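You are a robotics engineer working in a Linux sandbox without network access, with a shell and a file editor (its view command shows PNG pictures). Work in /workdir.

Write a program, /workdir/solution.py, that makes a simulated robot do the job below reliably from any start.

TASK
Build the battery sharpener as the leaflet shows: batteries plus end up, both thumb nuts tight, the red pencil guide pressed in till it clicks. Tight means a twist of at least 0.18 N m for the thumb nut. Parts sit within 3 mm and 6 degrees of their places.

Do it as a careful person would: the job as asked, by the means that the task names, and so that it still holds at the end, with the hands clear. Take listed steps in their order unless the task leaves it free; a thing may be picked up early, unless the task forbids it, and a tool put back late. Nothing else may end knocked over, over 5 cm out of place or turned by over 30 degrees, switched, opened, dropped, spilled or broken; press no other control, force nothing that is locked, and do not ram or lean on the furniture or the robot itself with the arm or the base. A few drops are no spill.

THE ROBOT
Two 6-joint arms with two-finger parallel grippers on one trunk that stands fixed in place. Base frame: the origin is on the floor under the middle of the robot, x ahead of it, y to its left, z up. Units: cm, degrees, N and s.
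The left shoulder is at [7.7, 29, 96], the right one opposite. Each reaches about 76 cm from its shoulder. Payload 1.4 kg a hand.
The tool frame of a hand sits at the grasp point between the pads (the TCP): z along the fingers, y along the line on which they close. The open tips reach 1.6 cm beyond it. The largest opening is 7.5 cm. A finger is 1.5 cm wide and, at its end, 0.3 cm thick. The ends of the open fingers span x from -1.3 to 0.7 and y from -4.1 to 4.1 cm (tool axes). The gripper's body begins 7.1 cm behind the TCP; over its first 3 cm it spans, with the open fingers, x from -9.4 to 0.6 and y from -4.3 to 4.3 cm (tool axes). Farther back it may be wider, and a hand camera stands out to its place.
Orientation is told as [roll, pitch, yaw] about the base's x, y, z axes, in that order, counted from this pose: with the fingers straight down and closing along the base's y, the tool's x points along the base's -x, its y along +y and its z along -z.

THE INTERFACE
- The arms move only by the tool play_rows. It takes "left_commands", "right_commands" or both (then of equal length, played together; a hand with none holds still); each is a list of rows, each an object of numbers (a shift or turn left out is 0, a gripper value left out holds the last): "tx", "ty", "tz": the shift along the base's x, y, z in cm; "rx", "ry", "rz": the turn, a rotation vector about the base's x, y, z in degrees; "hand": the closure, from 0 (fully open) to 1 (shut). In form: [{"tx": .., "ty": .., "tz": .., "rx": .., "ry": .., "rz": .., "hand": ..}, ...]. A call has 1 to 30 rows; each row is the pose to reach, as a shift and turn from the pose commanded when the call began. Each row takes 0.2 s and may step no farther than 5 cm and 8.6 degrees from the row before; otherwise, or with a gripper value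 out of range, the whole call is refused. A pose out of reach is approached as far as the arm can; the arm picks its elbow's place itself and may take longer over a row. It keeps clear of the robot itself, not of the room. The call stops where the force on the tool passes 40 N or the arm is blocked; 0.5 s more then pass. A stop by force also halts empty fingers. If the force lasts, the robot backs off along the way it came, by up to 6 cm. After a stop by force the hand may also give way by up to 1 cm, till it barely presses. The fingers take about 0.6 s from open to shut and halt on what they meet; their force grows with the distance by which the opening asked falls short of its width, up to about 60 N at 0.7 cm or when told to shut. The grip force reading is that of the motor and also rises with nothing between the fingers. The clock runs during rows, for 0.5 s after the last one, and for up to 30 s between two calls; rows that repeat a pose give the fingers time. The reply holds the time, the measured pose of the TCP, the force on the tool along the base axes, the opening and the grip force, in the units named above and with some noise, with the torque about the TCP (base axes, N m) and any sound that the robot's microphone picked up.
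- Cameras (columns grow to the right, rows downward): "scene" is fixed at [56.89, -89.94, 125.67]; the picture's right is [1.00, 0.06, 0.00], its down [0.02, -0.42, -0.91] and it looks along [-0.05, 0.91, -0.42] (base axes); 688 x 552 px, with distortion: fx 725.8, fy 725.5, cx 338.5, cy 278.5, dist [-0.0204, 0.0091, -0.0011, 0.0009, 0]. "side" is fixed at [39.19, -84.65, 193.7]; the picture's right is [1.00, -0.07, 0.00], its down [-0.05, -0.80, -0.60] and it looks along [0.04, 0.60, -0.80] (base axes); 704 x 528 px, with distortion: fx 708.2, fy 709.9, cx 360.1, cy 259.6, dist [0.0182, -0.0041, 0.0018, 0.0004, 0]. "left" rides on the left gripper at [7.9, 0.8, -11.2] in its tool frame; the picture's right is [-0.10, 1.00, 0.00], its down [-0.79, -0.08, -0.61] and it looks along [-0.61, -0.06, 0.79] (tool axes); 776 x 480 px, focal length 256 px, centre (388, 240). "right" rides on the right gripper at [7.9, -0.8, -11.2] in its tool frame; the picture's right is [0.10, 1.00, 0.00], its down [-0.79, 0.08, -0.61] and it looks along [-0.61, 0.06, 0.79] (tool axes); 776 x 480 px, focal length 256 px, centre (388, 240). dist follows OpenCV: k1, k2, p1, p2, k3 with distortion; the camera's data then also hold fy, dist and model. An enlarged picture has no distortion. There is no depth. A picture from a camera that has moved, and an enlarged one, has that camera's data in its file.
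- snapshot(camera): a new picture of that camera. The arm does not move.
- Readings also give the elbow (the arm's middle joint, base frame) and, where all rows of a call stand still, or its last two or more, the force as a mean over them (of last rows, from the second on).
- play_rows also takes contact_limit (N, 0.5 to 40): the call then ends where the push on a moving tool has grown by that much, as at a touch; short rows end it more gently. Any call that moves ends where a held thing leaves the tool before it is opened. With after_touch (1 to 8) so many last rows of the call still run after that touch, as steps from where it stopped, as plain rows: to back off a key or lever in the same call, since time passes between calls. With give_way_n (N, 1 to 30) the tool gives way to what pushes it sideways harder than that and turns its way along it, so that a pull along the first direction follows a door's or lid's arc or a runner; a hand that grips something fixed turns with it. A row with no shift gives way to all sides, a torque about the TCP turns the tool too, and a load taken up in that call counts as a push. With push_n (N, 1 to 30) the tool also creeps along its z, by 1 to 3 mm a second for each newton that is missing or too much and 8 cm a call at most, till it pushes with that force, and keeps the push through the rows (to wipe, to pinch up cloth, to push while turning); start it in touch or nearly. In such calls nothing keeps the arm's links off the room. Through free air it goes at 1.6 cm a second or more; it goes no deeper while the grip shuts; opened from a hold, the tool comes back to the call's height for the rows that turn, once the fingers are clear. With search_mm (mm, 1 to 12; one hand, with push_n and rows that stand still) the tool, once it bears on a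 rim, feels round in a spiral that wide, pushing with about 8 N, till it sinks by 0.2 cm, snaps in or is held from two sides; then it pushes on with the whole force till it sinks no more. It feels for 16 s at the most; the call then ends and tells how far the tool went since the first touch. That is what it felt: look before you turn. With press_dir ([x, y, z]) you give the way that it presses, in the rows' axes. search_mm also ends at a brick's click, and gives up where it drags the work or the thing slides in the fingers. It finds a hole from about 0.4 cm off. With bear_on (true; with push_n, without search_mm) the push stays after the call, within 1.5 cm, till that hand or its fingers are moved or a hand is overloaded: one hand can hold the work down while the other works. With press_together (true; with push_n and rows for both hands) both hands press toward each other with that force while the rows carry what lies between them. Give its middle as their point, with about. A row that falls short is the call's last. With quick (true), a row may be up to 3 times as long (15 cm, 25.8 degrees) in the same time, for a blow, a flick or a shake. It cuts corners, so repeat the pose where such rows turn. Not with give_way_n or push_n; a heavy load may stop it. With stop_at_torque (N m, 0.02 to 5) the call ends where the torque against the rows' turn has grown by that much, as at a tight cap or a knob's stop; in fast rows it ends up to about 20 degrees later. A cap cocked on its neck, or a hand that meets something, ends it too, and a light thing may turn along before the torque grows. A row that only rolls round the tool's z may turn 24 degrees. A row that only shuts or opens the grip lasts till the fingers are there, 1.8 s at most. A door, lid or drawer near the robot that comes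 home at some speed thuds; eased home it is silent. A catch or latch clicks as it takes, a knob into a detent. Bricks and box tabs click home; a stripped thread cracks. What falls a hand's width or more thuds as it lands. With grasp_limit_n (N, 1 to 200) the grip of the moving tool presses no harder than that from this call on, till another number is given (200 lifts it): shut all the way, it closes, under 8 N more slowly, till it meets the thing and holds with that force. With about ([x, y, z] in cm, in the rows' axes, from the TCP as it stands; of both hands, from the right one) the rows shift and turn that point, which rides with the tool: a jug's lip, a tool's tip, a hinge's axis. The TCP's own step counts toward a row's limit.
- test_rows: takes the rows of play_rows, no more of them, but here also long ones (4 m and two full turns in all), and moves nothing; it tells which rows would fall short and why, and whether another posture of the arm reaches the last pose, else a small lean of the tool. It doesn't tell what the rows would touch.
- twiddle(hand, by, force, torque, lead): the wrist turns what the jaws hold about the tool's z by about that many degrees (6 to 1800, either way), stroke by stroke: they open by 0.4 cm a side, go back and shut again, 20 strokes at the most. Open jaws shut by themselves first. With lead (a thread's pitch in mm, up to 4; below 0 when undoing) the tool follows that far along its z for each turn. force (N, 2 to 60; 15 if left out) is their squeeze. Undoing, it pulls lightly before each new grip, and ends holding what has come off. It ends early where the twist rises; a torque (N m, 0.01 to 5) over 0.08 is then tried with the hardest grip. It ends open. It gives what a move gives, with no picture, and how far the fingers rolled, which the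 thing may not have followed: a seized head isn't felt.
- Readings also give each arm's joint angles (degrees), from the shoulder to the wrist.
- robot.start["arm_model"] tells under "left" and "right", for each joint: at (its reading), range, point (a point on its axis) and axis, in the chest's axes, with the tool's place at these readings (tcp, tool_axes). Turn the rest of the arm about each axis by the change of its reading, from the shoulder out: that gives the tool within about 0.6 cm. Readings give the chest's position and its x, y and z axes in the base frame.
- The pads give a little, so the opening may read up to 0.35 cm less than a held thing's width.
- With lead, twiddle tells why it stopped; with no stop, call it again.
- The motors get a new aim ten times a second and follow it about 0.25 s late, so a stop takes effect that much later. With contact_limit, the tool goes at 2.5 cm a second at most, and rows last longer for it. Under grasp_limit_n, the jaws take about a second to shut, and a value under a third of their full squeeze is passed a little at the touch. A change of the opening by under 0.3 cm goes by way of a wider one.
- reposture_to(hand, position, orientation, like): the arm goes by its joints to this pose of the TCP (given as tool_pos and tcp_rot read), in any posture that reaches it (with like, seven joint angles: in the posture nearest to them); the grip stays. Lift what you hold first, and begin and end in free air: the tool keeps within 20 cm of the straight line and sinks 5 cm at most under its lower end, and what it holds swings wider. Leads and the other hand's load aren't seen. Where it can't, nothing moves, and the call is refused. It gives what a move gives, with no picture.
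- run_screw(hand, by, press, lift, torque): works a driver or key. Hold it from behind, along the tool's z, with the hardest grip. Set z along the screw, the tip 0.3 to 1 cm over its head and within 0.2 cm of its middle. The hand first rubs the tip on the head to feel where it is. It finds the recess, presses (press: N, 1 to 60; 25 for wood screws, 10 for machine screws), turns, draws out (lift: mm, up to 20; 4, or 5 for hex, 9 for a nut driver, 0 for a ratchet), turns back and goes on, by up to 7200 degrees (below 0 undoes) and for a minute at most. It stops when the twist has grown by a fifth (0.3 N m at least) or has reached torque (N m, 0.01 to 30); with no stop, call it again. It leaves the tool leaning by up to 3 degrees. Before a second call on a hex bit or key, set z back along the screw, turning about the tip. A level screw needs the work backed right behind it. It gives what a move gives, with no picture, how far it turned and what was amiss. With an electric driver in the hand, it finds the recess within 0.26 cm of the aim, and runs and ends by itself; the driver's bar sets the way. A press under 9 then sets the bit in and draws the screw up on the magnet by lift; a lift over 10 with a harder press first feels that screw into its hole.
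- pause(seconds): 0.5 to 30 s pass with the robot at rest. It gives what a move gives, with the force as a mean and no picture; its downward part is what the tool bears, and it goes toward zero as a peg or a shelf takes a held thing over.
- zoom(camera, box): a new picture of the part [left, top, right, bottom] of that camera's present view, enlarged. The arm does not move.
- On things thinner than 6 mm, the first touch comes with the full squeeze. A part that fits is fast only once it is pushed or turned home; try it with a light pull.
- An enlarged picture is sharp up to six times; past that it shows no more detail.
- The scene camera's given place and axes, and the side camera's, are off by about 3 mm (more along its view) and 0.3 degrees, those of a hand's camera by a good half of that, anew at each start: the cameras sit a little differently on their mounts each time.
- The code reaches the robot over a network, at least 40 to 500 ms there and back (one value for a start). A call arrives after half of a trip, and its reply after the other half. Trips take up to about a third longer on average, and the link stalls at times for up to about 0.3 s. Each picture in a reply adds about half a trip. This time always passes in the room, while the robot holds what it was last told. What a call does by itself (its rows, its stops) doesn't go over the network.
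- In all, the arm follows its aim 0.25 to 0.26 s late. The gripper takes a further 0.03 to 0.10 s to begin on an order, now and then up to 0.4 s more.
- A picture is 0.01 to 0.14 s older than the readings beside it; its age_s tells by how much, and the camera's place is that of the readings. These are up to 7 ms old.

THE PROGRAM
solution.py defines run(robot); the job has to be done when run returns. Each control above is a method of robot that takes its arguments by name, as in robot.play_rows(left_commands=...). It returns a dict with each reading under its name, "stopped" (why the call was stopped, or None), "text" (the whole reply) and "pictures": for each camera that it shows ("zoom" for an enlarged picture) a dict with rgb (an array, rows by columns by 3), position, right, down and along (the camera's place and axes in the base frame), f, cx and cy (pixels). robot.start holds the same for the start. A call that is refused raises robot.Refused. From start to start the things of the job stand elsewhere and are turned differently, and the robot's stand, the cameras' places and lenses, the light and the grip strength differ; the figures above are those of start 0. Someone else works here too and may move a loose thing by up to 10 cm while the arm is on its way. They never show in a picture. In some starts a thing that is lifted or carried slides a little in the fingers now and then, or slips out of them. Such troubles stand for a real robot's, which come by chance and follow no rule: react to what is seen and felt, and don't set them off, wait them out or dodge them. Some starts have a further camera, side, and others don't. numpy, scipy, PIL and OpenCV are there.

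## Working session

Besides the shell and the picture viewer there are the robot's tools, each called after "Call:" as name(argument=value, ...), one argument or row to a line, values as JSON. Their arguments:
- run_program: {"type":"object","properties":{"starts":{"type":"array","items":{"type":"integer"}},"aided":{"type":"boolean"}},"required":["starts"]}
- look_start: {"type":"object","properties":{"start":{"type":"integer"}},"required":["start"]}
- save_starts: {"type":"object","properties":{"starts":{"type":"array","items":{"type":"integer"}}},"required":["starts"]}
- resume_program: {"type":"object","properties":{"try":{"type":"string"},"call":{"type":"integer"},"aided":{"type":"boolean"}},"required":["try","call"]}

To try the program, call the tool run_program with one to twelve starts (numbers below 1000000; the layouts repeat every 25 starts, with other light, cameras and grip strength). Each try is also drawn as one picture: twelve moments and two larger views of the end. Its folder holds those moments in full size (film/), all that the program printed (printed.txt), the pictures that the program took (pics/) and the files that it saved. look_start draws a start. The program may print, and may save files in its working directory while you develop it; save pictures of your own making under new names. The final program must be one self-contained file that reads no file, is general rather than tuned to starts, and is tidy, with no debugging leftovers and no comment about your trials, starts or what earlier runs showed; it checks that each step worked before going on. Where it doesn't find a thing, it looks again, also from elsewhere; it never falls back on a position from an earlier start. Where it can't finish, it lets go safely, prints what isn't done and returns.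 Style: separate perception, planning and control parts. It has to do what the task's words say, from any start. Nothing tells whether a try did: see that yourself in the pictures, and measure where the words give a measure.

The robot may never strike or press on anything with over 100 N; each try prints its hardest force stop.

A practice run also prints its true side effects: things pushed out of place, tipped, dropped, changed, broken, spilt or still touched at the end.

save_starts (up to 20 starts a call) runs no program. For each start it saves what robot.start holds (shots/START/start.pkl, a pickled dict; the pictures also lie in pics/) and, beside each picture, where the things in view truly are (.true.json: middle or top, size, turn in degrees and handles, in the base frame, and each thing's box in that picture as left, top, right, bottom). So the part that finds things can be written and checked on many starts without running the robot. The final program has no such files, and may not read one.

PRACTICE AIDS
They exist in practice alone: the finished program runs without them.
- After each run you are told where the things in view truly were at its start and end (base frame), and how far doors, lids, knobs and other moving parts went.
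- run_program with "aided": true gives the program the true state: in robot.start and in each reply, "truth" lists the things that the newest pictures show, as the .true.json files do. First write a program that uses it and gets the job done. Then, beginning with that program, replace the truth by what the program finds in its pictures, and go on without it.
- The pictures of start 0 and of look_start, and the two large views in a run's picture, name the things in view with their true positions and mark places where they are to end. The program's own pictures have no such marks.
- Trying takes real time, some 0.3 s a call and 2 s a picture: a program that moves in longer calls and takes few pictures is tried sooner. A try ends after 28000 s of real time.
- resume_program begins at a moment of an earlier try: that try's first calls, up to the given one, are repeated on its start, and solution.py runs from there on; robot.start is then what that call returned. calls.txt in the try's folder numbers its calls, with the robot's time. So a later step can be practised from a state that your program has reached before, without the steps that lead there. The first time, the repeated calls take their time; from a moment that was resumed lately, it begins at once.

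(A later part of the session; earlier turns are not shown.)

Call:
run_program(
  starts=[50,51,53,55,56,57,70,71],
)

```text
start 50: the program ran to its end; ended at 1934 s after 966 calls; force stops 0; side effects: none; picture: runs/030_start50/film.png
truly, at the start (base frame, cm): sharpener base middle [44.9, 5.2, 80.0], turned -24.0 degrees; drive gear middle [24.8, 8.6, 75.7], turned -75.0 degrees; idler gear middle [23.8, 30.6, 74.8], turned -38.0 degrees; spacer middle [31.1, 3.1, 75.0], turned -38.0 degrees; spacer middle [27.8, 16.7, 75.0], turned -27.0 degrees; spacer middle [18.9, 13.0, 75.0], turned -48.0 degrees; gear deck middle [37.0, 26.9, 74.9], turned -28.0 degrees; motor middle [23.6, 39.0, 77.8], turned -38.0 degrees; cutter head middle [41.3, -13.9, 77.0], turned -19.0 degrees; shavings cup middle [51.4, -13.5, 76.7], turned -34.0 degrees; ring gear middle [61.2, -24.9, 74.7], turned -29.0 degrees; battery middle [59.3, 7.2, 76.5], turned -16.0 degrees; battery middle [64.2, 1.7, 76.5], turned -25.0 degrees; sharpener hood middle [75.8, -6.5, 79.4], turned -39.0 degrees; thumb nut middle [63.5, -17.2, 74.7], turned -19.0 degrees; thumb nut middle [70.2, -18.5, 74.7], turned -36.0 degrees
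truly, at the end (base frame, cm): sharpener base middle [39.8, 5.8, 80.0], turned -91.0 degrees; drive gear middle [39.9, 10.2, 77.3], turned -95.0 degrees; idler gear middle [39.8, 6.3, 76.4], turned 31.0 degrees; spacer middle [43.4, 3.3, 76.6], turned 11.0 degrees; spacer middle [39.9, 14.0, 76.6], turned -80.0 degrees; spacer middle [36.2, 3.4, 76.6], turned -166.0 degrees; gear deck middle [39.9, 8.4, 78.5], turned -91.0 degrees; motor middle [39.9, 4.3, 79.0], turned -90.0 degrees; cutter head middle [39.9, 10.1, 81.4], turned 11.0 degrees; shavings cup middle [39.9, 10.1, 80.7], turned -5.0 degrees; ring gear middle [39.9, 10.1, 83.5], turned 10.0 degrees; battery middle [41.9, -0.9, 78.1], turned -67.0 degrees; battery middle [37.6, -0.8, 78.1], turned -26.0 degrees; sharpener hood middle [39.8, 5.8, 81.0], turned -91.0 degrees; thumb nut middle [43.4, 3.3, 85.6], turned -23.0 degrees; thumb nut middle [36.2, 3.4, 85.6], turned -13.0 degrees
The sharpener is built.

start 51: the program ran to its end; ended at 1982 s after 963 calls; force stops 0; side effects: none; picture: runs/030_start51/film.png
truly, at the start (base frame, cm): sharpener base middle [46.4, -1.6, 80.0], turned -113.0 degrees; drive gear middle [52.3, 20.4, 75.7], turned -170.0 degrees; idler gear middle [62.8, 22.7, 74.8], turned -109.0 degrees; spacer middle [65.9, 2.2, 75.0], turned -140.0 degrees; spacer middle [55.8, 8.6, 75.0], turned -161.0 degrees; spacer middle [66.0, 18.5, 75.0], turned -132.0 degrees; gear deck middle [74.9, 10.6, 74.9], turned -153.0 degrees; motor middle [80.9, 24.1, 77.8], turned -102.0 degrees; cutter head middle [30.0, 3.1, 77.0], turned -101.0 degrees; shavings cup middle [23.4, -5.4, 76.7], turned -130.0 degrees; ring gear middle [23.5, -18.6, 74.7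], turned -123.0 degrees; battery middle [47.8, -17.6, 76.5], turned -111.0 degrees; battery middle [34.5, -9.5, 76.5], turned -128.0 degrees; sharpener hood middle [38.0, -34.9, 79.4], turned -119.0 degrees; thumb nut middle [31.9, -20.1, 74.7], turned -100.0 degrees; thumb nut middle [21.4, -32.3, 74.7], turned -125.0 degrees
truly, at the end (base frame, cm): sharpener base middle [46.3, -1.5, 80.0], turned -113.0 degrees; drive gear middle [48.0, 2.5, 77.3], turned 168.0 degrees; idler gear middle [46.4, -1.0, 76.4], turned -174.0 degrees; spacer middle [49.5, 6.0, 76.6], turned 166.0 degrees; spacer middle [48.6, -5.1, 76.6], turned 150.0 degrees; spacer middle [42.0, -2.3, 76.6], turned -135.0 degrees; gear deck middle [47.3, 0.9, 78.5], turned -113.0 degrees; motor middle [45.6, -2.9, 79.0], turned -125.0 degrees; cutter head middle [48.0, 2.6, 81.4], turned -84.0 degrees; shavings cup middle [47.9, 2.5, 80.7], turned -53.0 degrees; ring gear middle [48.0, 2.5, 83.5], turned -36.0 degrees; battery middle [41.7, -6.6, 78.1], turned -54.0 degrees; battery middle [45.7, -8.4, 78.1], turned -111.0 degrees; sharpener hood middle [46.2, -1.5, 81.0], turned -114.0 degrees; thumb nut middle [48.6, -5.1, 85.6], turned -108.0 degrees; thumb nut middle [42.0, -2.3, 85.6], turned -105.0 degrees
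The sharpener is built.

start 53: the program ran to its end; ended at 1931 s after 942 calls; force stops 0; side effects: none; picture: runs/030_start53/film.png
truly, at the start (base frame, cm): sharpener base middle [51.5, -9.6, 80.0], turned -76.0 degrees; drive gear middle [39.7, 5.0, 75.7], turned -84.0 degrees; idler gear middle [29.5, 6.3, 74.8], turned -66.0 degrees; spacer middle [46.0, 6.5, 75.0], turned -82.0 degrees; spacer middle [48.5, 18.3, 75.0], turned -74.0 degrees; spacer middle [35.0, 23.2, 75.0], turned -91.0 degrees; gear deck middle [61.3, 19.5, 74.9], turned -73.0 degrees; motor middle [48.3, 31.7, 77.8], turned -106.0 degrees; cutter head middle [30.4, -19.5, 77.0], turned -62.0 degrees; shavings cup middle [32.7, -34.0, 76.7], turned -69.0 degrees; ring gear middle [33.6, -45.9, 74.7], turned -79.0 degrees; battery middle [57.2, -24.4, 76.5], turned -121.0 degrees; battery middle [45.0, -23.7, 76.5], turned -123.0 degrees; sharpener hood middle [57.3, -38.8, 79.4], turned -74.0 degrees; thumb nut middle [44.4, -34.9, 74.7], turned -78.0 degrees; thumb nut middle [44.4, -45.3, 74.7], turned -71.0 degrees
truly, at the end (base frame, cm): sharpener base middle [38.7, -10.1, 80.0], turned -90.0 degrees; drive gear middle [38.7, -5.7, 77.3], turned -83.0 degrees; idler gear middle [38.7, -9.6, 76.4], turned -37.0 degrees; spacer middle [42.3, -12.6, 76.6], turned -92.0 degrees; spacer middle [35.1, -12.5, 76.6], turned -113.0 degrees; spacer middle [38.8, -2.0, 76.6], turned -165.0 degrees; gear deck middle [38.7, -7.5, 78.5], turned -91.0 degrees; motor middle [38.7, -11.6, 79.0], turned -110.0 degrees; cutter head middle [38.7, -5.7, 81.4], turned -31.0 degrees; shavings cup middle [38.7, -5.6, 80.7], turned -8.0 degrees; ring gear middle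 [38.7, -5.7, 83.5], turned -9.0 degrees; battery middle [36.5, -16.7, 78.1], turned -111.0 degrees; battery middle [40.9, -16.7, 78.1], turned -73.0 degrees; sharpener hood middle [38.7, -10.2, 81.0], turned -91.0 degrees; thumb nut middle [42.3, -12.6, 85.6], turned -61.0 degrees; thumb nut middle [35.1, -12.5, 85.6], turned -45.0 degrees
The sharpener is built.

start 55: the program ran to its end; ended at 2403 s after 1209 calls; force stops 0; side effects: none; picture: runs/030_start55/film.png
truly, at the start (base frame, cm): sharpener base middle [61.3, 0.6, 80.0], turned -94.0 degrees; drive gear middle [45.5, 12.3, 75.7], turned -116.0 degrees; idler gear middle [49.4, 26.6, 74.8], turned -125.0 degrees; spacer middle [50.0, 18.2, 75.0], turned -119.0 degrees; spacer middle [65.8, 12.9, 75.0], turned -55.0 degrees; spacer middle [60.0, 26.6, 75.0], turned -95.0 degrees; gear deck middle [68.3, 23.4, 74.9], turned -78.0 degrees; motor middle [61.0, 39.7, 77.8], turned -58.0 degrees; cutter head middle [47.8, -14.9, 77.0], turned -125.0 degrees; shavings cup middle [46.2, -21.3, 76.7], turned -93.0 degrees; ring gear middle [40.0, -36.2, 74.7], turned -86.0 degrees; battery middle [52.7, -15.5, 76.5], turned -79.0 degrees; battery middle [53.8, -22.2, 76.5], turned -108.0 degrees; sharpener hood middle [68.3, -23.2, 79.4], turned -67.0 degrees; thumb nut middle [53.2, -27.1, 74.7], turned -104.0 degrees; thumb nut middle [52.9, -37.9, 74.7], turned -104.0 degrees
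truly, at the end (base frame, cm): sharpener base middle [44.4, -1.7, 80.0], turned -89.0 degrees; drive gear middle [44.3, 2.6, 77.3], turned -105.0 degrees; idler gear middle [44.4, -1.3, 76.4], turned -173.0 degrees; spacer middle [44.2, 6.4, 76.6], turned -179.0 degrees; spacer middle [40.8, -4.2, 76.6], turned -96.0 degrees; spacer middle [48.0, -4.1, 76.6], turned -166.0 degrees; gear deck middle [44.3, 0.8, 78.5], turned -89.0 degrees; motor middle [44.3, -3.3, 79.0], turned -69.0 degrees; cutter head middle [44.3, 2.6, 81.4], turned -115.0 degrees; shavings cup middle [44.2, 2.6, 80.7], turned -53.0 degrees; ring gear middle [44.2, 2.5, 83.5], turned -33.0 degrees; battery middle [46.7, -8.3, 78.1], turned 37.0 degrees; battery middle [42.3, -8.3, 78.1], turned -18.0 degrees; sharpener hood middle [44.4, -1.8, 81.0], turned -89.0 degrees; thumb nut middle [40.8, -4.2, 85.6], turned -84.0 degrees; thumb nut middle [48.0, -4.1, 85.6], turned -84.0 degrees
The sharpener is built.

start 56: the program ran to its end; ended at 2001 s after 996 calls; force stops 0; side effects: none; picture: runs/030_start56/film.png
truly, at the start (base frame, cm): sharpener base middle [59.4, -1.2, 80.0], turned -93.0 degrees; drive gear middle [48.3, 17.1, 75.7], turned -126.0 degrees; idler gear middle [46.1, 31.9, 74.8], turned -104.0 degrees; spacer middle [54.3, 13.9, 75.0], turned -125.0 degrees; spacer middle [49.3, 23.9, 75.0], turned -80.0 degrees; spacer middle [54.1, 27.4, 75.0], turned -66.0 degrees; gear deck middle [64.3, 24.4, 74.9], turned -83.0 degrees; motor middle [54.2, 36.3, 77.8], turned -95.0 degrees; cutter head middle [50.6, -13.4, 77.0], turned -84.0 degrees; shavings cup middle [44.5, -22.6, 76.7], turned -85.0 degrees; ring gear middle [45.5, -32.9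, 74.7], turned -123.0 degrees; battery middle [60.9, -14.5, 76.5], turned -93.0 degrees; battery middle [53.5, -22.9, 76.5], turned -92.0 degrees; sharpener hood middle [68.5, -27.6, 79.4], turned -89.0 degrees; thumb nut middle [56.3, -30.8, 74.7], turned -106.0 degrees; thumb nut middle [54.1, -39.3, 74.7], turned -100.0 degrees
truly, at the end (base frame, cm): sharpener base middle [44.3, 0.7, 80.0], turned -90.0 degrees; drive gear middle [44.3, 5.1, 77.3], turned -116.0 degrees; idler gear middle [44.3, 1.2, 76.4], turned -23.0 degrees; spacer middle [44.4, 8.9, 76.6], turned -175.0 degrees; spacer middle [47.9, -1.7, 76.6], turned -110.0 degrees; spacer middle [40.7, -1.7, 76.6], turned -117.0 degrees; gear deck middle [44.4, 3.3, 78.5], turned -90.0 degrees; motor middle [44.3, -0.8, 79.0], turned -111.0 degrees; cutter head middle [44.3, 5.1, 81.4], turned -64.0 degrees; shavings cup middle [44.2, 5.1, 80.7], turned -49.0 degrees; ring gear middle [44.2, 5.1, 83.5], turned -67.0 degrees; battery middle [46.5, -5.9, 78.1], turned -16.0 degrees; battery middle [42.1, -5.9, 78.1], turned -132.0 degrees; sharpener hood middle [44.3, 0.7, 81.0], turned -90.0 degrees; thumb nut middle [40.7, -1.7, 85.6], turned -81.0 degrees; thumb nut middle [47.9, -1.7, 85.6], turned -80.0 degrees
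The sharpener is built.

start 57: the program ran to its end; ended at 2606 s after 1269 calls; force stops 0; side effects: none; picture: runs/030_start57/film.png
truly, at the start (base frame, cm): sharpener base middle [60.7, 4.8, 80.0], turned -103.0 degrees; drive gear middle [39.9, 15.2, 75.7], turned -129.0 degrees; idler gear middle [50.8, 20.3, 74.8], turned -119.0 degrees; spacer middle [45.4, 6.8, 75.0], turned -74.0 degrees; spacer middle [50.9, 26.4, 75.0], turned -71.0 degrees; spacer middle [52.1, 34.1, 75.0], turned -80.0 degrees; gear deck middle [65.6, 27.8, 74.9], turned -104.0 degrees; motor middle [48.0, 43.0, 77.8], turned -53.0 degrees; cutter head middle [51.4, -10.9, 77.0], turned -113.0 degrees; shavings cup middle [41.2, -22.7, 76.7], turned -116.0 degrees; ring gear middle [40.6, -32.9, 74.7], turned -87.0 degrees; battery middle [49.4, -5.1, 76.5], turned -57.0 degrees; battery middle [52.8, -23.4, 76.5], turned -60.0 degrees; sharpener hood middle [64.6, -29.2, 79.4], turned -82.0 degrees; thumb nut middle [48.1, -17.9, 74.7], turned -102.0 degrees; thumb nut middle [53.5, -28.6, 74.7], turned -105.0 degrees
truly, at the end (base frame, cm): sharpener base middle [45.8, 8.7, 80.0], turned -90.0 degrees; idler gear middle [45.7, 9.2, 76.4], turned -159.0 degrees; spacer middle [42.1, 6.3, 76.6], turned -113.0 degrees; spacer middle [49.3, 6.3, 76.6], turned -134.0 degrees; gear deck middle [45.7, 11.3, 78.5], turned -90.0 degrees; motor middle [45.7, 7.2, 79.0], turned -92.0 degrees; cutter head middle [45.8, 13.1, 81.4], turned -94.0 degrees; shavings cup middle [45.7, 13.1, 80.7], turned -53.0 degrees; ring gear middle [45.6, 13.1, 83.5], turned -27.0 degrees; battery middle [43.6, 2.1, 78.1], turned 13.0 degrees; battery middle [48.0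, 2.1, 78.1], turned 0.0 degrees; sharpener hood middle [45.8, 8.7, 81.0], turned -90.0 degrees; thumb nut middle [49.3, 6.3, 85.6], turned -94.0 degrees; thumb nut middle [42.1, 6.3, 85.6], turned -87.0 degrees; pencil guide middle [45.8, 13.1, 86.5], turned -102.0 degrees; motor rest middle [48.0, 43.0, 75.4], turned -53.0 degrees
The sharpener is built.

start 70: the program ran to its end; ended at 2002 s after 972 calls; force stops 0; side effects: none; picture: runs/030_start70/film.png
truly, at the start (base frame, cm): sharpener base middle [52.3, -14.8, 80.0], turned -85.0 degrees; drive gear middle [44.4, 2.0, 75.7], turned -91.0 degrees; idler gear middle [39.1, 15.6, 74.8], turned -89.0 degrees; spacer middle [51.5, 1.7, 75.0], turned -55.0 degrees; spacer middle [39.6, 3.4, 75.0], turned -89.0 degrees; spacer middle [43.7, 8.6, 75.0], turned -117.0 degrees; gear deck middle [61.0, 11.1, 74.9], turned -96.0 degrees; motor middle [54.0, 23.9, 77.8], turned -98.0 degrees; cutter head middle [37.4, -30.1, 77.0], turned -99.0 degrees; shavings cup middle [41.7, -39.8, 76.7], turned -68.0 degrees; ring gear middle [39.1, -50.4, 74.7], turned -86.0 degrees; battery middle [39.9, -19.2, 76.5], turned -62.0 degrees; battery middle [63.9, -24.3, 76.5], turned -53.0 degrees; sharpener hood middle [60.7, -37.9, 79.4], turned -81.0 degrees; thumb nut middle [49.7, -38.3, 74.7], turned -83.0 degrees; thumb nut middle [47.6, -48.9, 74.7], turned -93.0 degrees
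truly, at the end (base frame, cm): sharpener base middle [44.8, -7.2, 80.0], turned -73.0 degrees; drive gear middle [43.5, -3.0, 77.3], turned -104.0 degrees; idler gear middle [44.7, -6.8, 76.4], turned -73.0 degrees; spacer middle [42.4, 0.6, 76.6], turned -88.0 degrees; spacer middle [49.0, -8.5, 76.6], turned -127.0 degrees; spacer middle [42.1, -10.6, 76.6], turned -150.0 degrees; gear deck middle [44.1, -4.7, 78.5], turned -73.0 degrees; motor middle [45.3, -8.7, 79.0], turned -69.0 degrees; cutter head middle [43.6, -3.1, 81.4], turned -72.0 degrees; shavings cup middle [43.5, -3.0, 80.7], turned -5.0 degrees; ring gear middle [43.5, -3.0, 83.5], turned -28.0 degrees; battery middle [48.8, -12.9, 78.1], turned -4.0 degrees; battery middle [44.7, -14.2, 78.1], turned -17.0 degrees; sharpener hood middle [44.9, -7.3, 81.0], turned -73.0 degrees; thumb nut middle [49.0, -8.5, 85.6], turned -66.0 degrees; thumb nut middle [42.1, -10.6, 85.6], turned -66.0 degrees
The sharpener is built.

start 71: the program ran to its end; ended at 1886 s after 917 calls; force stops 0; side effects: none; picture: runs/030_start71/film.png
truly, at the start (base frame, cm): sharpener base middle [53.8, -2.5, 80.0], turned -70.0 degrees; drive gear middle [35.5, 3.9, 75.7], turned -54.0 degrees; idler gear middle [44.2, 19.3, 74.8], turned -90.0 degrees; spacer middle [60.4, 15.0, 75.0], turned -60.0 degrees; spacer middle [48.3, 15.5, 75.0], turned -79.0 degrees; spacer middle [44.8, 25.3, 75.0], turned -120.0 degrees; gear deck middle [59.4, 25.5, 74.9], turned -85.0 degrees; motor middle [50.3, 39.6, 77.8], turned -125.0 degrees; cutter head middle [35.3, -19.6, 77.0], turned -104.0 degrees; shavings cup middle [43.3, -21.7, 76.7], turned -71.0 degrees; ring gear middle [41.6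, -43.0, 74.7], turned -111.0 degrees; battery middle [52.6, -20.3, 76.5], turned -106.0 degrees; battery middle [54.1, -25.6, 76.5], turned -97.0 degrees; sharpener hood middle [68.1, -30.6, 79.4], turned -93.0 degrees; thumb nut middle [51.1, -33.7, 74.7], turned -118.0 degrees; thumb nut middle [58.8, -40.1, 74.7], turned -66.0 degrees
truly, at the end (base frame, cm): sharpener base middle [44.4, -1.7, 80.0], turned -100.0 degrees; drive gear middle [45.2, 2.5, 77.3], turned -64.0 degrees; idler gear middle [44.5, -1.3, 76.4], turned -11.0 degrees; spacer middle [45.9, 6.3, 76.6], turned -130.0 degrees; spacer middle [40.4, -3.5, 76.6], turned -119.0 degrees; spacer middle [47.5, -4.8, 76.6], turned 169.0 degrees; gear deck middle [44.9, 0.8, 78.5], turned -100.0 degrees; cutter head middle [45.2, 2.5, 81.4], turned -83.0 degrees; shavings cup middle [45.2, 2.4, 80.7], turned -42.0 degrees; ring gear middle [45.1, 2.4, 83.5], turned -34.0 degrees; battery middle [45.4, -8.6, 78.1], turned -46.0 degrees; battery middle [41.0, -7.9, 78.1], turned -17.0 degrees; sharpener hood middle [44.4, -1.8, 81.0], turned -101.0 degrees; thumb nut middle [47.5, -4.8, 85.6], turned -82.0 degrees; thumb nut middle [40.4, -3.5, 85.6], turned -51.0 degrees; pencil guide middle [45.2, 2.5, 86.5], turned -116.0 degrees
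The sharpener is built.
```

```bash
cd /workdir; ls; ls runs | tail -20; for s in 55 57; do echo == $s; grep -nE "SETBACK|STUCK|TWIST|CLICK" runs/030_start$s/log.txt | head -40; done
```

```text
dev
log.txt
pics
runs
shots
solution.py
src
start0
028_start23
028_start24
028_start41
028_start43
029_start20
029_start21
029_start27
029_start30
029_start33
029_start36
029_start45
029_start46
030_start50
030_start51
030_start53
030_start55
030_start56
030_start57
030_start70
030_start71
== 55
527:[1213 c439] SETBACK the battery slipped out of the hand
530:[1216 c441] SETBACK! the battery slipped out of the hand
791:[1882 c670] STUCK 1 1.35
808:[2095 c685] STUCK 9 1.44
874:[2269 c737] STUCK 1 2.18
919:[2741 c775] SETBACK the base isn't where it was
929:[2819 c784] SETBACK! the base isn't where it was
1187:[3671 c1013] TWIST True -0.07 stopped in row 11 (right hand): the torque grew by the amount asked; the commanded pose is now the measured one
1319:[4252 c1135] TWIST True -0.03 stopped in row 10 (right hand): the torque grew by the amount asked; the commanded pose is now the measured one
1334:[4278 c1147] TWIST True -0.03 stopped in row 5 (right hand): the torque grew by the amount asked; the commanded pose is now the measured one
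1348:[4313 c1159] TWIST True -0.03 stopped in row 10 (right hand): the torque grew by the amount asked; the commanded pose is now the measured one
1400:[4428 c1202] CLICK 1
== 57
225:[ 597 c194] SETBACK the spacer isn't where it was
226:[ 597 c194] SETBACK! the spacer isn't where it was
783:[1911 c659] STUCK 1 1.26
800:[2120 c674] STUCK 9 1.27
885:[2400 c741] STUCK 1 1.28
902:[2689 c756] STUCK 9 1.46
977:[2892 c815] STUCK 1 1.77
994:[3135 c830] STUCK 9 1.78
997:[3160 c832] SETBACK the hood doesn't go in
1006:[3185 c840] SETBACK! the hood doesn't go in
1255:[4040 c1063] TWIST True -0.11 stopped in row 10 (left hand): the torque grew by the amount asked; the commanded pose is now the measured one
1396:[4620 c1192] TWIST True -0.01 stopped in row 7 (left hand): the torque grew by the amount asked; the commanded pose is now the measured one
1411:[4652 c1204] TWIST True 0.01 stopped in row 5 (left hand): the torque grew by the amount asked; the commanded pose is now the measured one
1425:[4689 c1216] TWIST True 0.00 stopped in row 7 (left hand): the torque grew by the amount asked; the commanded pose is now the measured one
1484:[4810 c1262] CLICK 1
```

```bash
cd /workdir; cat dev/build.py; wc -l src/*.py
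```

```text
#!/usr/bin/env python3
"""Joins the parts into one program; with a second argument, with the logging left in."""
import re,sys
dev=len(sys.argv)>2
parts='a_geometry b_models c_vision d_detect e_chain e_survey f_plan g_hand h_job'.split()
out=[open('/workdir/src/head.txt').read().rstrip('\n')]
for i,p in enumerate(parts):
    lines=[l.rstrip('\n') for l in open('/workdir/src/%s.py'%p) if not re.match(r'from [a-h]_\w+ import \*',l) and (dev or not l.rstrip().endswith('# dev'))]
    out.append(('\n\n' if i else '\n')+'\n'.join(lines).strip('\n'))
if dev:
    kit=open('/workdir/dev/kit.py').read()
    out.append('import os,sys,builtins,pickle,time,traceback\nfrom PIL import Image\n'+kit[kit.index('np.set_printoptions'):kit.index('KIND=')].replace('    from c_vision import outline\n',''))
    out.append('''def keep(*a): pass
_run=run
def run(robot):
    LOG[0]=open('log.txt','a')
    try: _run(Counting(robot))
    except Exception: log(traceback.format_exc());print('ERROR',traceback.format_exc()[-300:])
    log('##### end cpu',time.process_time(),'rss',__import__('resource').getrusage(0).ru_maxrss//1000)''')
open(sys.argv[1],'w').write('\n'.join(out)+'\n')
   105 src/a_geometry.py
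   259 src/b_models.py
   279 src/c_vision.py
   245 src/d_detect.py
    94 src/e_chain.py
   268 src/e_survey.py
   551 src/f_plan.py
   347 src/g_hand.py
   553 src/h_job.py
  2701 total
```

```bash
cd /workdir; python3 dev/build.py /tmp/tidy.py; wc /tmp/tidy.py; sed -n 1,420p /tmp/tidy.py
```

```text
  2677  16345 138917 /tmp/tidy.py
"""Builds the battery sharpener.

The parts are found with all cameras, and the hands' errors are measured on them. Then each part
is taken up, lined up with its seat by the hand's camera, worked down and checked. The thumb nuts
are run down and tightened against a torque stop, and the pencil guide is pressed till it clicks.
"""

import contextlib
import copy
import functools
import itertools
from collections import Counter, namedtuple

import cv2
import numpy as np
from scipy.spatial import ConvexHull
from scipy.spatial.transform import Rotation

cv2.setNumThreads(1)

# ======================================================================================
# Geometry (cm; degrees where a name says yaw or tilt, else radians)
# ======================================================================================

UP = np.array([0.0, 0.0, 1.0])
FINGERS_DOWN = np.diag([-1.0, 1.0, -1.0])


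def turn(vector):
    """Rotation matrix of a rotation vector."""
    return cv2.Rodrigues(np.array(vector, float))[0]


def turn_vector(matrix):
    return Rotation.from_matrix(matrix).as_rotvec()


def unit(vector):
    return np.asarray(vector, float) / (np.linalg.norm(vector) + 1e-12)


def wrap(degrees):
    return (degrees + 180.0) % 360.0 - 180.0


def heading(vector):
    return float(np.degrees(np.arctan2(vector[1], vector[0])))


def direction(yaw):
    return np.array([np.cos(np.radians(yaw)), np.sin(np.radians(yaw)), 0.0])


class Pose:
    """A rigid placement: position p and axes R."""

    def __init__(self, p=(0, 0, 0), R=None):
        self.p = np.array(p, float)
        self.R = np.eye(3) if R is None else np.array(R, float)

    def __matmul__(self, other):
        return Pose(self.p + self.R @ other.p, self.R @ other.R)

    def __call__(self, points):
        return np.asarray(points) @ self.R.T + self.p

    def inverse(self):
        return Pose(-self.R.T @ self.p, self.R.T)

    def shifted(self, shift):
        return Pose(self.p + shift, self.R)

    def lifted(self, height):
        return self.shifted(UP * height)

    def moved(self, twist, pivot=None):
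        """Shifted by twist[:3] and turned by twist[3:] about the pivot (else its own origin)."""
        pivot = self.p if pivot is None else pivot
        R = turn(twist[3:])
        return Pose(pivot + twist[:3] + R @ (self.p - pivot), R @ self.R)

    def twist_to(self, other):
        return np.r_[other.p - self.p, turn_vector(other.R @ self.R.T)]

    @property
    def yaw(self):
        return heading(self.R[:, 0])

    @property
    def lean(self):
        """Degrees between its z axis and the vertical."""
        return float(np.degrees(np.arccos(np.clip(self.R[2, 2], -1, 1))))


def upright(p, yaw=0.0):
    return Pose(p, turn(UP * np.radians(yaw)))


def tool_pose(p, yaw, tilt):
    """Fingers closing level, leaning by tilt from straight down toward the heading yaw."""
    return Pose(p, turn(UP * np.radians(yaw)) @ turn([0, -np.radians(tilt), 0]) @ FINGERS_DOWN)


def yaw_and_tilt(tool):
    yaw = heading(tool.R[:, 1]) - 90.0
    return wrap(yaw), float(np.degrees(np.arctan2(tool.R[:, 2] @ direction(yaw), -tool.R[2, 2])))


def proper(axes):
    """The rotation matrix nearest to rounded axes (columns)."""
    u, _, vt = np.linalg.svd(np.array(axes, float))
    return u @ vt


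# ======================================================================================
# Models: the parts, each with its origin at the middle of its foot, and the gripper
# ======================================================================================

# Solids hide things, are kept clear of, and have a paint.
Tube = namedtuple("Tube", "bore radius z0 z1 paint x y", defaults=(0, 0))
Box = namedtuple("Box", "half_x half_y z0 z1 paint x y", defaults=(0, 0))
# Edges are what a picture shows of a shape.
Rim = namedtuple("Rim", "radius z x y", defaults=(0, 0))
Flanks = namedtuple("Flanks", "radius z0 z1 x y", defaults=(0, 0))
Line = namedtuple("Line", "a b")
Teeth = namedtuple("Teeth", "count root tip root_share tip_share z")
Shape = namedtuple("Shape", "solids edges")


def polyline(*corners):
    return [Line(a, b) for a, b in zip(corners, corners[1:])]


def frame(half_x, half_y, z):
    return polyline(*[(a * half_x, b * half_y, z) for a, b in ((1, 1), (-1, 1), (-1, -1), (1, -1), (1, 1))])


def posts(half_x, half_y, z0, z1):
    return [Line((x, y, z0), (x, y, z1)) for x in (-half_x, half_x) for y in (-half_y, half_y)]


POST, DRIVE_PIN, IDLER_PIN = (-8.2, 0.0), (-4.4, 0.0), (-0.5, 0.0)
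RODS = ((2.4, 3.6), (2.4, -3.6))
WELLS = ((6.6, 2.2), (6.6, -2.2))
PINS = ((POST, 4.4), (DRIVE_PIN, 3.3), (IDLER_PIN, 3.2), (RODS[0], 12.1), (RODS[1], 12.1))
DECK_X, MOTOR_X = -2.6, 1.5
COLLAR_X = MOTOR_X - DECK_X

SHAPES = {
    "base": Shape(
        [Box(9.5, 5, 0.3, 1.42, "blue"), Box(9.35, 4.85, 1.42, 1.6, "blue"), Box(9.3, 4.8, 0, 0.3, "black"),
         *[Tube(0, 0.3, 1.6, top, "steel", *xy) for xy, top in PINS],
         *[Tube(1.34, 1.66, 1.6, 3.58, "black", *xy) for xy in WELLS]],
        [*frame(9.45, 4.93, 1.46), *frame(9.5, 5, 0.4),
         *[Flanks(0.295, 1.8, top - (1.3 if top > 10 else 0.3), *xy) for xy, top in PINS],
         *[edge for xy in RODS for edge in (Rim(0.295, 10.87, *xy), Flanks(0.285, 11.0, 11.95, *xy), Rim(0.2, 12.1, *xy))],
         *[edge for xy in WELLS for edge in (Rim(1.66, 1.63, *xy), Rim(1.63, 3.55, *xy), Rim(1.34, 3.45, *xy),
                                             Flanks(1.66, 1.65, 3.5, *xy))]]),
    "drive gear": Shape(
        [Tube(0, 2.4, 0, 0.68, "white"), Tube(0, 0.8, 0.68, 2.75, "white"), Tube(0, 0.49, 2.75, 3.5, "white")],
        [Teeth(50, 2.385, 2.6, 0.63, 0.33, 0.68), Rim(0.8, 0.68), Rim(0.8, 1.93), Rim(0.78, 2.74), Flanks(0.8, 0.7, 2.7),
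         Flanks(0.49, 2.78, 3.3), Rim(0.49, 2.76)]),
    "idler gear": Shape(
        [Tube(0.33, 1.3, 0, 0.67, "orange"), Tube(0.33, 0.65, 0.67, 1.68, "orange")],
        [Teeth(28, 1.285, 1.5, 0.63, 0.33, 0.67), Rim(0.65, 0.67), Rim(0.63, 1.66), Rim(0.33, 1.68), Flanks(0.65, 0.7, 1.6)]),
    "spacer": Shape(
        [Tube(0.33, 0.7, 0, 2, "black")],
        [Rim(0.7, 0.04), Rim(0.7, 1.95), Rim(0.66, 2), Rim(0.42, 2), Rim(0.335, 1.91), Flanks(0.7, 0.05, 1.95)]),
    "gear deck": Shape(
        [Box(6.4, 4.4, 0, 0.35, "grey"), Tube(1.43, 1.74, 0.35, 1.83, "grey", COLLAR_X)],
        [*frame(6.4, 4.4, 0.35), *frame(6.4, 4.4, 0), Rim(0.85, 0.35, DRIVE_PIN[0] - DECK_X),
         *[Rim(0.35, 0.35, x - DECK_X, y) for x, y in (POST, *RODS)],
         Rim(1.74, 0.35, COLLAR_X), Rim(1.72, 1.8, COLLAR_X), Rim(1.43, 1.71, COLLAR_X), Flanks(1.74, 0.35, 1.75, COLLAR_X)]),
    "motor": Shape(
        [Tube(0, 0.6, 0, 2.2, "brass"), Tube(0, 1.4, 2.2, 5.65, "shaded"), Tube(0, 1.4, 5.65, 6.15, "black"),
         Tube(0, 0.4, 6.15, 6.4, "brass")],
        [Flanks(1.4, 2.35, 6.1), Rim(1.4, 2.27), Rim(1.4, 5.64), Rim(1.37, 6.15), Rim(0.4, 6.4)]),
    "motor block": Shape(
        [Box(2.75, 2.75, 0, 2.8, "wood")],
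        [*frame(2.75, 2.75, 2.8), *frame(2.75, 2.75, 0), *posts(2.75, 2.75, 0.1, 2.7)]),
    "cutter head": Shape(
        [Tube(0, 1.3, 0, 1.08, "steel"), Tube(0, 1.1, 1.08, 4.4, "shaded"), Tube(0, 1.3, 4.4, 5.24, "steel"),
         Tube(0.42, 0.8, 5.24, 6, "steel")],
        [Rim(1.3, 0.03), Rim(1.28, 1.06), Flanks(1.3, 0.05, 1.0), Rim(1.3, 4.43), Rim(1.28, 5.22), Flanks(1.3, 4.45, 5.2),
         Rim(0.8, 5.24), Rim(0.78, 5.98), Rim(0.56, 6), Rim(0.415, 5.85), Flanks(0.8, 5.3, 5.95)]),
    "shavings cup": Shape(
        [Tube(2.48, 2.8, 0, 5.38, "smoke"), Tube(1.35, 2.8, 0, 0.3, "smoke")],
        [Rim(2.8, 0.03), Rim(2.78, 5.36), Rim(2.48, 5.36), Flanks(2.8, 0.05, 5.3)]),
    "ring gear": Shape(
        [Tube(1.45, 2.42, 0, 0.65, "black"), Tube(1.45, 2.8, 0.65, 1.4, "black")],
        [Rim(2.8, 0.67), Rim(2.78, 1.38), Flanks(2.8, 0.7, 1.35)]),
    "battery": Shape(
        [Tube(0, 1.31, 0, 3.33, "green"), Tube(0, 1.31, 3.33, 4.7, "label"), Tube(0, 1.22, 4.7, 4.84, "steel"),
         Tube(0, 0.345, 4.84, 5, "steel")],
        [Rim(1.31, 0.2), Rim(1.31, 3.33), Rim(1.31, 4.67), Rim(1.215, 4.84), Rim(0.345, 5), Rim(0.345, 4.84),
         Flanks(1.31, 0.2, 4.6)]),
    "hood": Shape(
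        [Box(9.5, 4.9, 0, 9.04, "blue"), Box(9.5, 5, 9.04, 9.3, "white"), Tube(0.98, 1.78, 9.3, 10.9, "blue", DRIVE_PIN[0])],
        [*frame(9.5, 5, 9.3), *frame(9.5, 5, 9.04), *frame(9.5, 4.9, 0), *posts(9.47, 4.87, 0.2, 8.9),
         *[Rim(0.365, 9.3, *xy) for xy in RODS], Rim(1.78, 9.3, DRIVE_PIN[0]), Rim(1.76, 10.88, DRIVE_PIN[0]),
         Rim(0.975, 10.81, DRIVE_PIN[0]), Flanks(1.78, 9.3, 10.8, DRIVE_PIN[0])]),
    "thumb nut": Shape(
        [Tube(0.33, 0.9, 0, 0.38, "brass"), Tube(0.33, 1.24, 0.38, 1.48, "brass")],
        [Teeth(30, 1.23, 1.3, 0.65, 0.35, 1.48), Teeth(30, 1.23, 1.3, 0.65, 0.35, 0.38), Rim(0.336, 1.48),
         Flanks(1.3, 0.42, 1.44)]),
    "pencil guide": Shape(
        [Tube(0, 0.95, 0, 0.94, "red"), Tube(0.45, 1.4, 0.94, 1.9, "red")],
        [Rim(0.95, 0.05), Flanks(0.95, 0.1, 0.9), Rim(1.4, 0.96), Rim(1.38, 1.88), Rim(0.8, 1.9), Flanks(1.4, 1.0, 1.85)]),
    "rod's tip": Shape([Tube(0, 0.29, 0, 1.2, "steel")], [Flanks(0.285, 0.1, 1.05), Rim(0.285, 1.1), Rim(0.2, 1.2)]),
    "leaflet": Shape(
        [Box(21, 14.85, -0.4, 0, "print", 0, 14.85)],
        polyline((-21, 0, 0), (21, 0, 0), (21, 29.7, 0), (-21, 29.7, 0), (-21, 0, 0))),
    "leaflet's foot": Shape([Box(21, 8, 0, 0.3, "white", 0, 8.5)], []),
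    "fingertip": Shape(
        [Box(0.4, 0.05, 0, 1.2, "black", 0, 0.15)],
        polyline((-1.95, 0.01, -0.06), (-0.48, 0.01, 1.57), (0.56, 0.01, 1.59), (0.64, 0.27, 1.61), (0.64, 0.76, -1.19),
                 (0.68, 1.58, -3.2))),
    "robot's beam": Shape([Box(13.5, 44, 78.5, 85.2, "black", 3.3), Tube(0, 3, 85.2, 150, "black", -5),
                           *[Tube(0, 5, 85.2, 100, "black", 6, y) for y in (30, -30)]], []),
}
LEAFLET_SLANT = Pose(UP * 0.3, turn([np.radians(60), 0, 0]))

# Where a part is gripped: radius, the band of heights that the fingers may touch, squeeze (N), axes to choose from.
Grip = namedtuple("Grip", "radius floor top force axes", defaults=(((0, 0),),))
GRIPS = {
    "base": Grip(0.3, 9.4, 12.0, 60, RODS),
    "idler gear": Grip(0.65, 0.95, 1.65, 30),
    "drive gear": Grip(0.8, 1.0, 2.7, 30),
    "spacer": Grip(0.7, 0.55, 1.95, 30),
    "gear deck": Grip(1.74, 0.6, 1.8, 60, ((COLLAR_X, 0),)),
    "cutter head": Grip(1.3, 3.7, 5.2, 30),
    "motor": Grip(1.4, 4.3, 6.1, 30),
    "shavings cup": Grip(2.8, 3.4, 5.3, 25),
    "ring gear": Grip(2.8, 0.6, 1.38, 30),
    "battery": Grip(1.31, 2.8, 4.7, 30),
    "hood": Grip(1.78, 9.55, 10.85, 60, ((DRIVE_PIN[0], 0),)),
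    "thumb nut": Grip(1.3, 0.5, 1.45, 30),
    "pencil guide": Grip(1.4, 1.05, 1.85, 40),
}
WEIGHTS = {"base": 8.0, "hood": 3.0}  # N; the other parts are light
# The heights over their seats at which these parts may be let go.
DROPS = {"spacer": np.arange(0, 3.6, 0.5), "gear deck": (0, 0.5, 1.0), "thumb nut": (0.55,), "pencil guide": (0.45,)}
# The leans at which a part may rest once it has fallen over, and the lean from which it rocks back upright when let go.
FALLEN = {"idler gear": (130, 180), "drive gear": (127,), "spacer": (90,), "cutter head": (90,), "motor": (90,),
          "shavings cup": (90, 180), "battery": (90,), "thumb nut": (90, 180), "pencil guide": (65, 90, 180)}
ROCKS_BACK = {"idler gear": 50, "drive gear": 45, "spacer": 20, "cutter head": 10, "motor": 0,
              "shavings cup": 20, "battery": 15, "thumb nut": 20, "pencil guide": 15}
GEAR_RADII = {"idler gear": 1.5, "drive gear": 2.6}
TURNED_PARTS = {"base", "gear deck", "hood", "motor block", "leaflet"}  # the others are round

# The leaflet's steps. A seat is the part's foot on the base; gates are the heights above it at
# which the part meets a pin or a bore on its way down; the mate is the part that leads it there.
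Step = namedtuple("Step", "kind seat gates mate")
STEPS = [
    Step("idler gear", (*IDLER_PIN, 1.6), (1.6,), "base"),
    Step("drive gear", (*DRIVE_PIN, 1.6), (1.7,), "base"),
    Step("spacer", (*POST, 1.6), (2.8,), "base"),
    *[Step("spacer", (*rod, 1.6), (10.5,), "base") for rod in RODS],
    Step("gear deck", (DECK_X, 0, 3.6), (8.5, 7.3, 1.5), "base"),
    Step("cutter head", (*DRIVE_PIN, 4.35), (0.75,), "drive gear"),
    Step("motor", (MOTOR_X, 0, 1.7), (3.7, 1.5), "gear deck"),
    Step("shavings cup", (*DRIVE_PIN, 3.95), (6.4, 1.5), "cutter head"),
    Step("ring gear", (*DRIVE_PIN, 8.68), (1.7, 0.9), "shavings cup"),
    *[Step("battery", (*well, 1.6), (2.0,), "base") for well in WELLS],
    Step("hood", (0, 0, 1.6), (10.5, 2.4, 1.5), "base"),
    *[Step("thumb nut", (*rod, 10.9), (1.2,), "hood") for rod in RODS],
    Step("pencil guide", (*DRIVE_PIN, 11.56), (0.94,), "hood"),
]
STEP_OF = {step.kind: step for step in STEPS}


class Body:
    """A shape at a pose; riders are the bodies that go where it goes."""

    def __init__(self, kind, pose):
        self.kind, self.pose, self.shape, self.riders = kind, pose, SHAPES[kind], []

    def at(self, pose):
        return Body(self.kind, pose)

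    @property
    def corners(self):
        """Corners of the boxes round its solids."""
        return self.pose(np.vstack([bounds(solid) for solid in self.shape.solids]))

    @property
    def height(self):
        return max(solid.z1 for solid in self.shape.solids)

    @property
    def middle(self):
        return self.pose(UP * self.height / 2)

    @property
    def fallen(self):
        return self.kind in FALLEN and self.pose.lean > 40


BEAM = Body("robot's beam", Pose())
TABLE_HEIGHT = 74.0  # give or take what the survey finds


def half_sizes(solid):
    return solid[:2] if isinstance(solid, Box) else (solid.radius, solid.radius)


def bounds(solid):
    a, b = half_sizes(solid)
    return np.array(list(itertools.product((solid.x - a, solid.x + a), (solid.y - b, solid.y + b), (solid.z0, solid.z1))))


def on_spot(kind, axes):
    """A round part's pose with these axes, relative to the spot of the table under its middle."""
    solids, (sine, cosine) = SHAPES[kind].solids, (np.hypot(*axes[:2, 2]), axes[2, 2])
    lowest = min(z * cosine - solid.radius * sine for solid in solids for z in (solid.z0, solid.z1))
    return Pose(np.r_[-axes[:2, 2] * Body(kind, Pose()).height / 2, -lowest], axes)


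def rests_of(kind):
    """The poses in which a part may rest on a spot, upright first; one that has fallen points along the spot's x."""
    return [Pose(), *(on_spot(kind, turn([0, np.radians(lean), 0])) for lean in FALLEN.get(kind, ()))]


@functools.lru_cache(None)
def ball_round(kind):
    corners = Body(kind, Pose()).corners
    middle = (corners.min(0) + corners.max(0)) / 2
    return middle, np.linalg.norm(corners - middle, axis=1).max()


class Convex:
    """A convex piece: its corners, and its faces as rows (normal, offset), positive outside."""

    def __init__(self, corners, faces=None):
        self.corners = np.array(corners, float)
        self.faces = np.unique(ConvexHull(self.corners).equations.round(5), axis=0) if faces is None else faces

    def at(self, pose, grown=0.0):
        normals = self.faces[:, :3] @ pose.R.T
        return Convex(pose(self.corners), np.c_[normals, self.faces[:, 3] - normals @ pose.p - grown])


def block(xs, ys, zs):
    return Convex(list(itertools.product(xs, ys, zs)))


def prism(radius, zs, x=0.0, y=0.0):
    return Convex([1.04 * radius * direction(a) + (x, y, z) for a in range(15, 360, 30) for z in zs])


def finger(sign, sections):
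    """A piece of a finger of the shut gripper, from its sections (z, least x, greatest x, thickness)."""
    return Convex([(x, sign * y, z) for z, back, front, thick in sections for x in (back, front) for y in (0, thick)])


FINGER_SECTIONS = ((1.62, -0.55, 0.63, 0.3), (0.3, -1.75, 0.68, 0.53), (-1.2, -3.3, 0.7, 0.8), (-3.2, -6.0, 0.8, 1.7),
                   (-4.8, -10.0, 1.1, 2.6), (-7.1, -10.0, 1.2, 2.6))
FINGERS = [(sign, finger(sign, FINGER_SECTIONS[a:b])) for sign in (1, -1) for a, b in ((0, 3), (2, 4), (3, 6))]
CAMERA_CASE = Convex([(x, y, z) for x, z in ((8.8, -10.5), (7.0, -11.9), (8.6, -14.0), (10.4, -12.55)) for y in (-2.2, 2.2)])
PALM = [block((-9.4, 0.8), (-4.3, 4.3), (-10.1, -6.4)), prism(3.2, (-23, -10), x=-4.4),
        block((-1.5, 7.5), (-1.0, 1.0), (-14.2, -11.8)), CAMERA_CASE]
PAD = np.array([(x, 0, z) for z in np.linspace(-0.3, 1.6, 14) for x in np.linspace(max(-1.5, 0.9 * z - 1.92), 0.6, 9)])
MOST_OPEN = 7.5


def finger_pieces(opening):
    return [piece.at(Pose((0, sign * opening / 2, 0))) for sign, piece in FINGERS]


@functools.lru_cache(None)
def hull_of(solid):
    return Convex(bounds(solid)) if isinstance(solid, Box) else prism(solid.radius, (solid.z0, solid.z1), solid.x, solid.y)


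# ======================================================================================
# Perception, part 1: laying the edges of a model on those of a picture
# ======================================================================================


def camera_pose(picture):
    return Pose(picture["position"], proper(np.transpose([picture["right"], picture["down"], picture["along"]])))


class View:
    """A picture with its pinhole camera; screens are convex things that may hide the scene."""

    def __init__(self, rgb, focal, centre, pose, screens=()):
        self.rgb, self.focal, self.centre, self.pose, self.screens = rgb, focal, np.array(centre), pose, screens
        self.size = np.array(rgb.shape[1::-1])

    @classmethod
    def of(cls, picture, pose=None, screens=()):
        rgb, focal, centre = np.ascontiguousarray(picture["rgb"]), picture["f"], (picture["cx"], picture["cy"])
        if picture.get("dist") is not None:
            lens = np.array([[focal, 0, centre[0]], [0, picture["fy"], centre[1]], [0, 0, 1]])
            plain = np.array([[focal, 0, centre[0]], [0, focal, centre[1]], [0, 0, 1]])
            rgb = cv2.undistort(rgb, lens, np.array(picture["dist"], float), None, plain)
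        return cls(rgb, focal, centre, pose or camera_pose(picture), screens)

    def place(self, pose):
        """Puts the camera right; the screens go with it."""
        move = pose @ self.pose.inverse()
        self.pose, self.screens = pose, [screen.at(move) for screen in self.screens]

    def project(self, points):
        """Pixel coordinates and depths."""
        local = (np.asarray(points) - self.pose.p) @ self.pose.R
        return self.focal * local[..., :2] / np.maximum(local[..., 2:], 1e-3) + self.centre - 0.5, local[..., 2]

    def rays(self, pixels):
        return np.c_[(pixels + 0.5 - self.centre) / self.focal, np.ones(len(pixels))] @ self.pose.R.T

    def shows(self, pixels, depths, border=3):
        return (depths > 2) & (pixels > border).all(-1) & (pixels < self.size - 1 - border).all(-1)

    def scale_at(self, point):
        """Pixels to a cm."""
        return self.focal / max(2.0, (point - self.pose.p) @ self.pose.R[:, 2])

    @functools.lru_cache(4)
```

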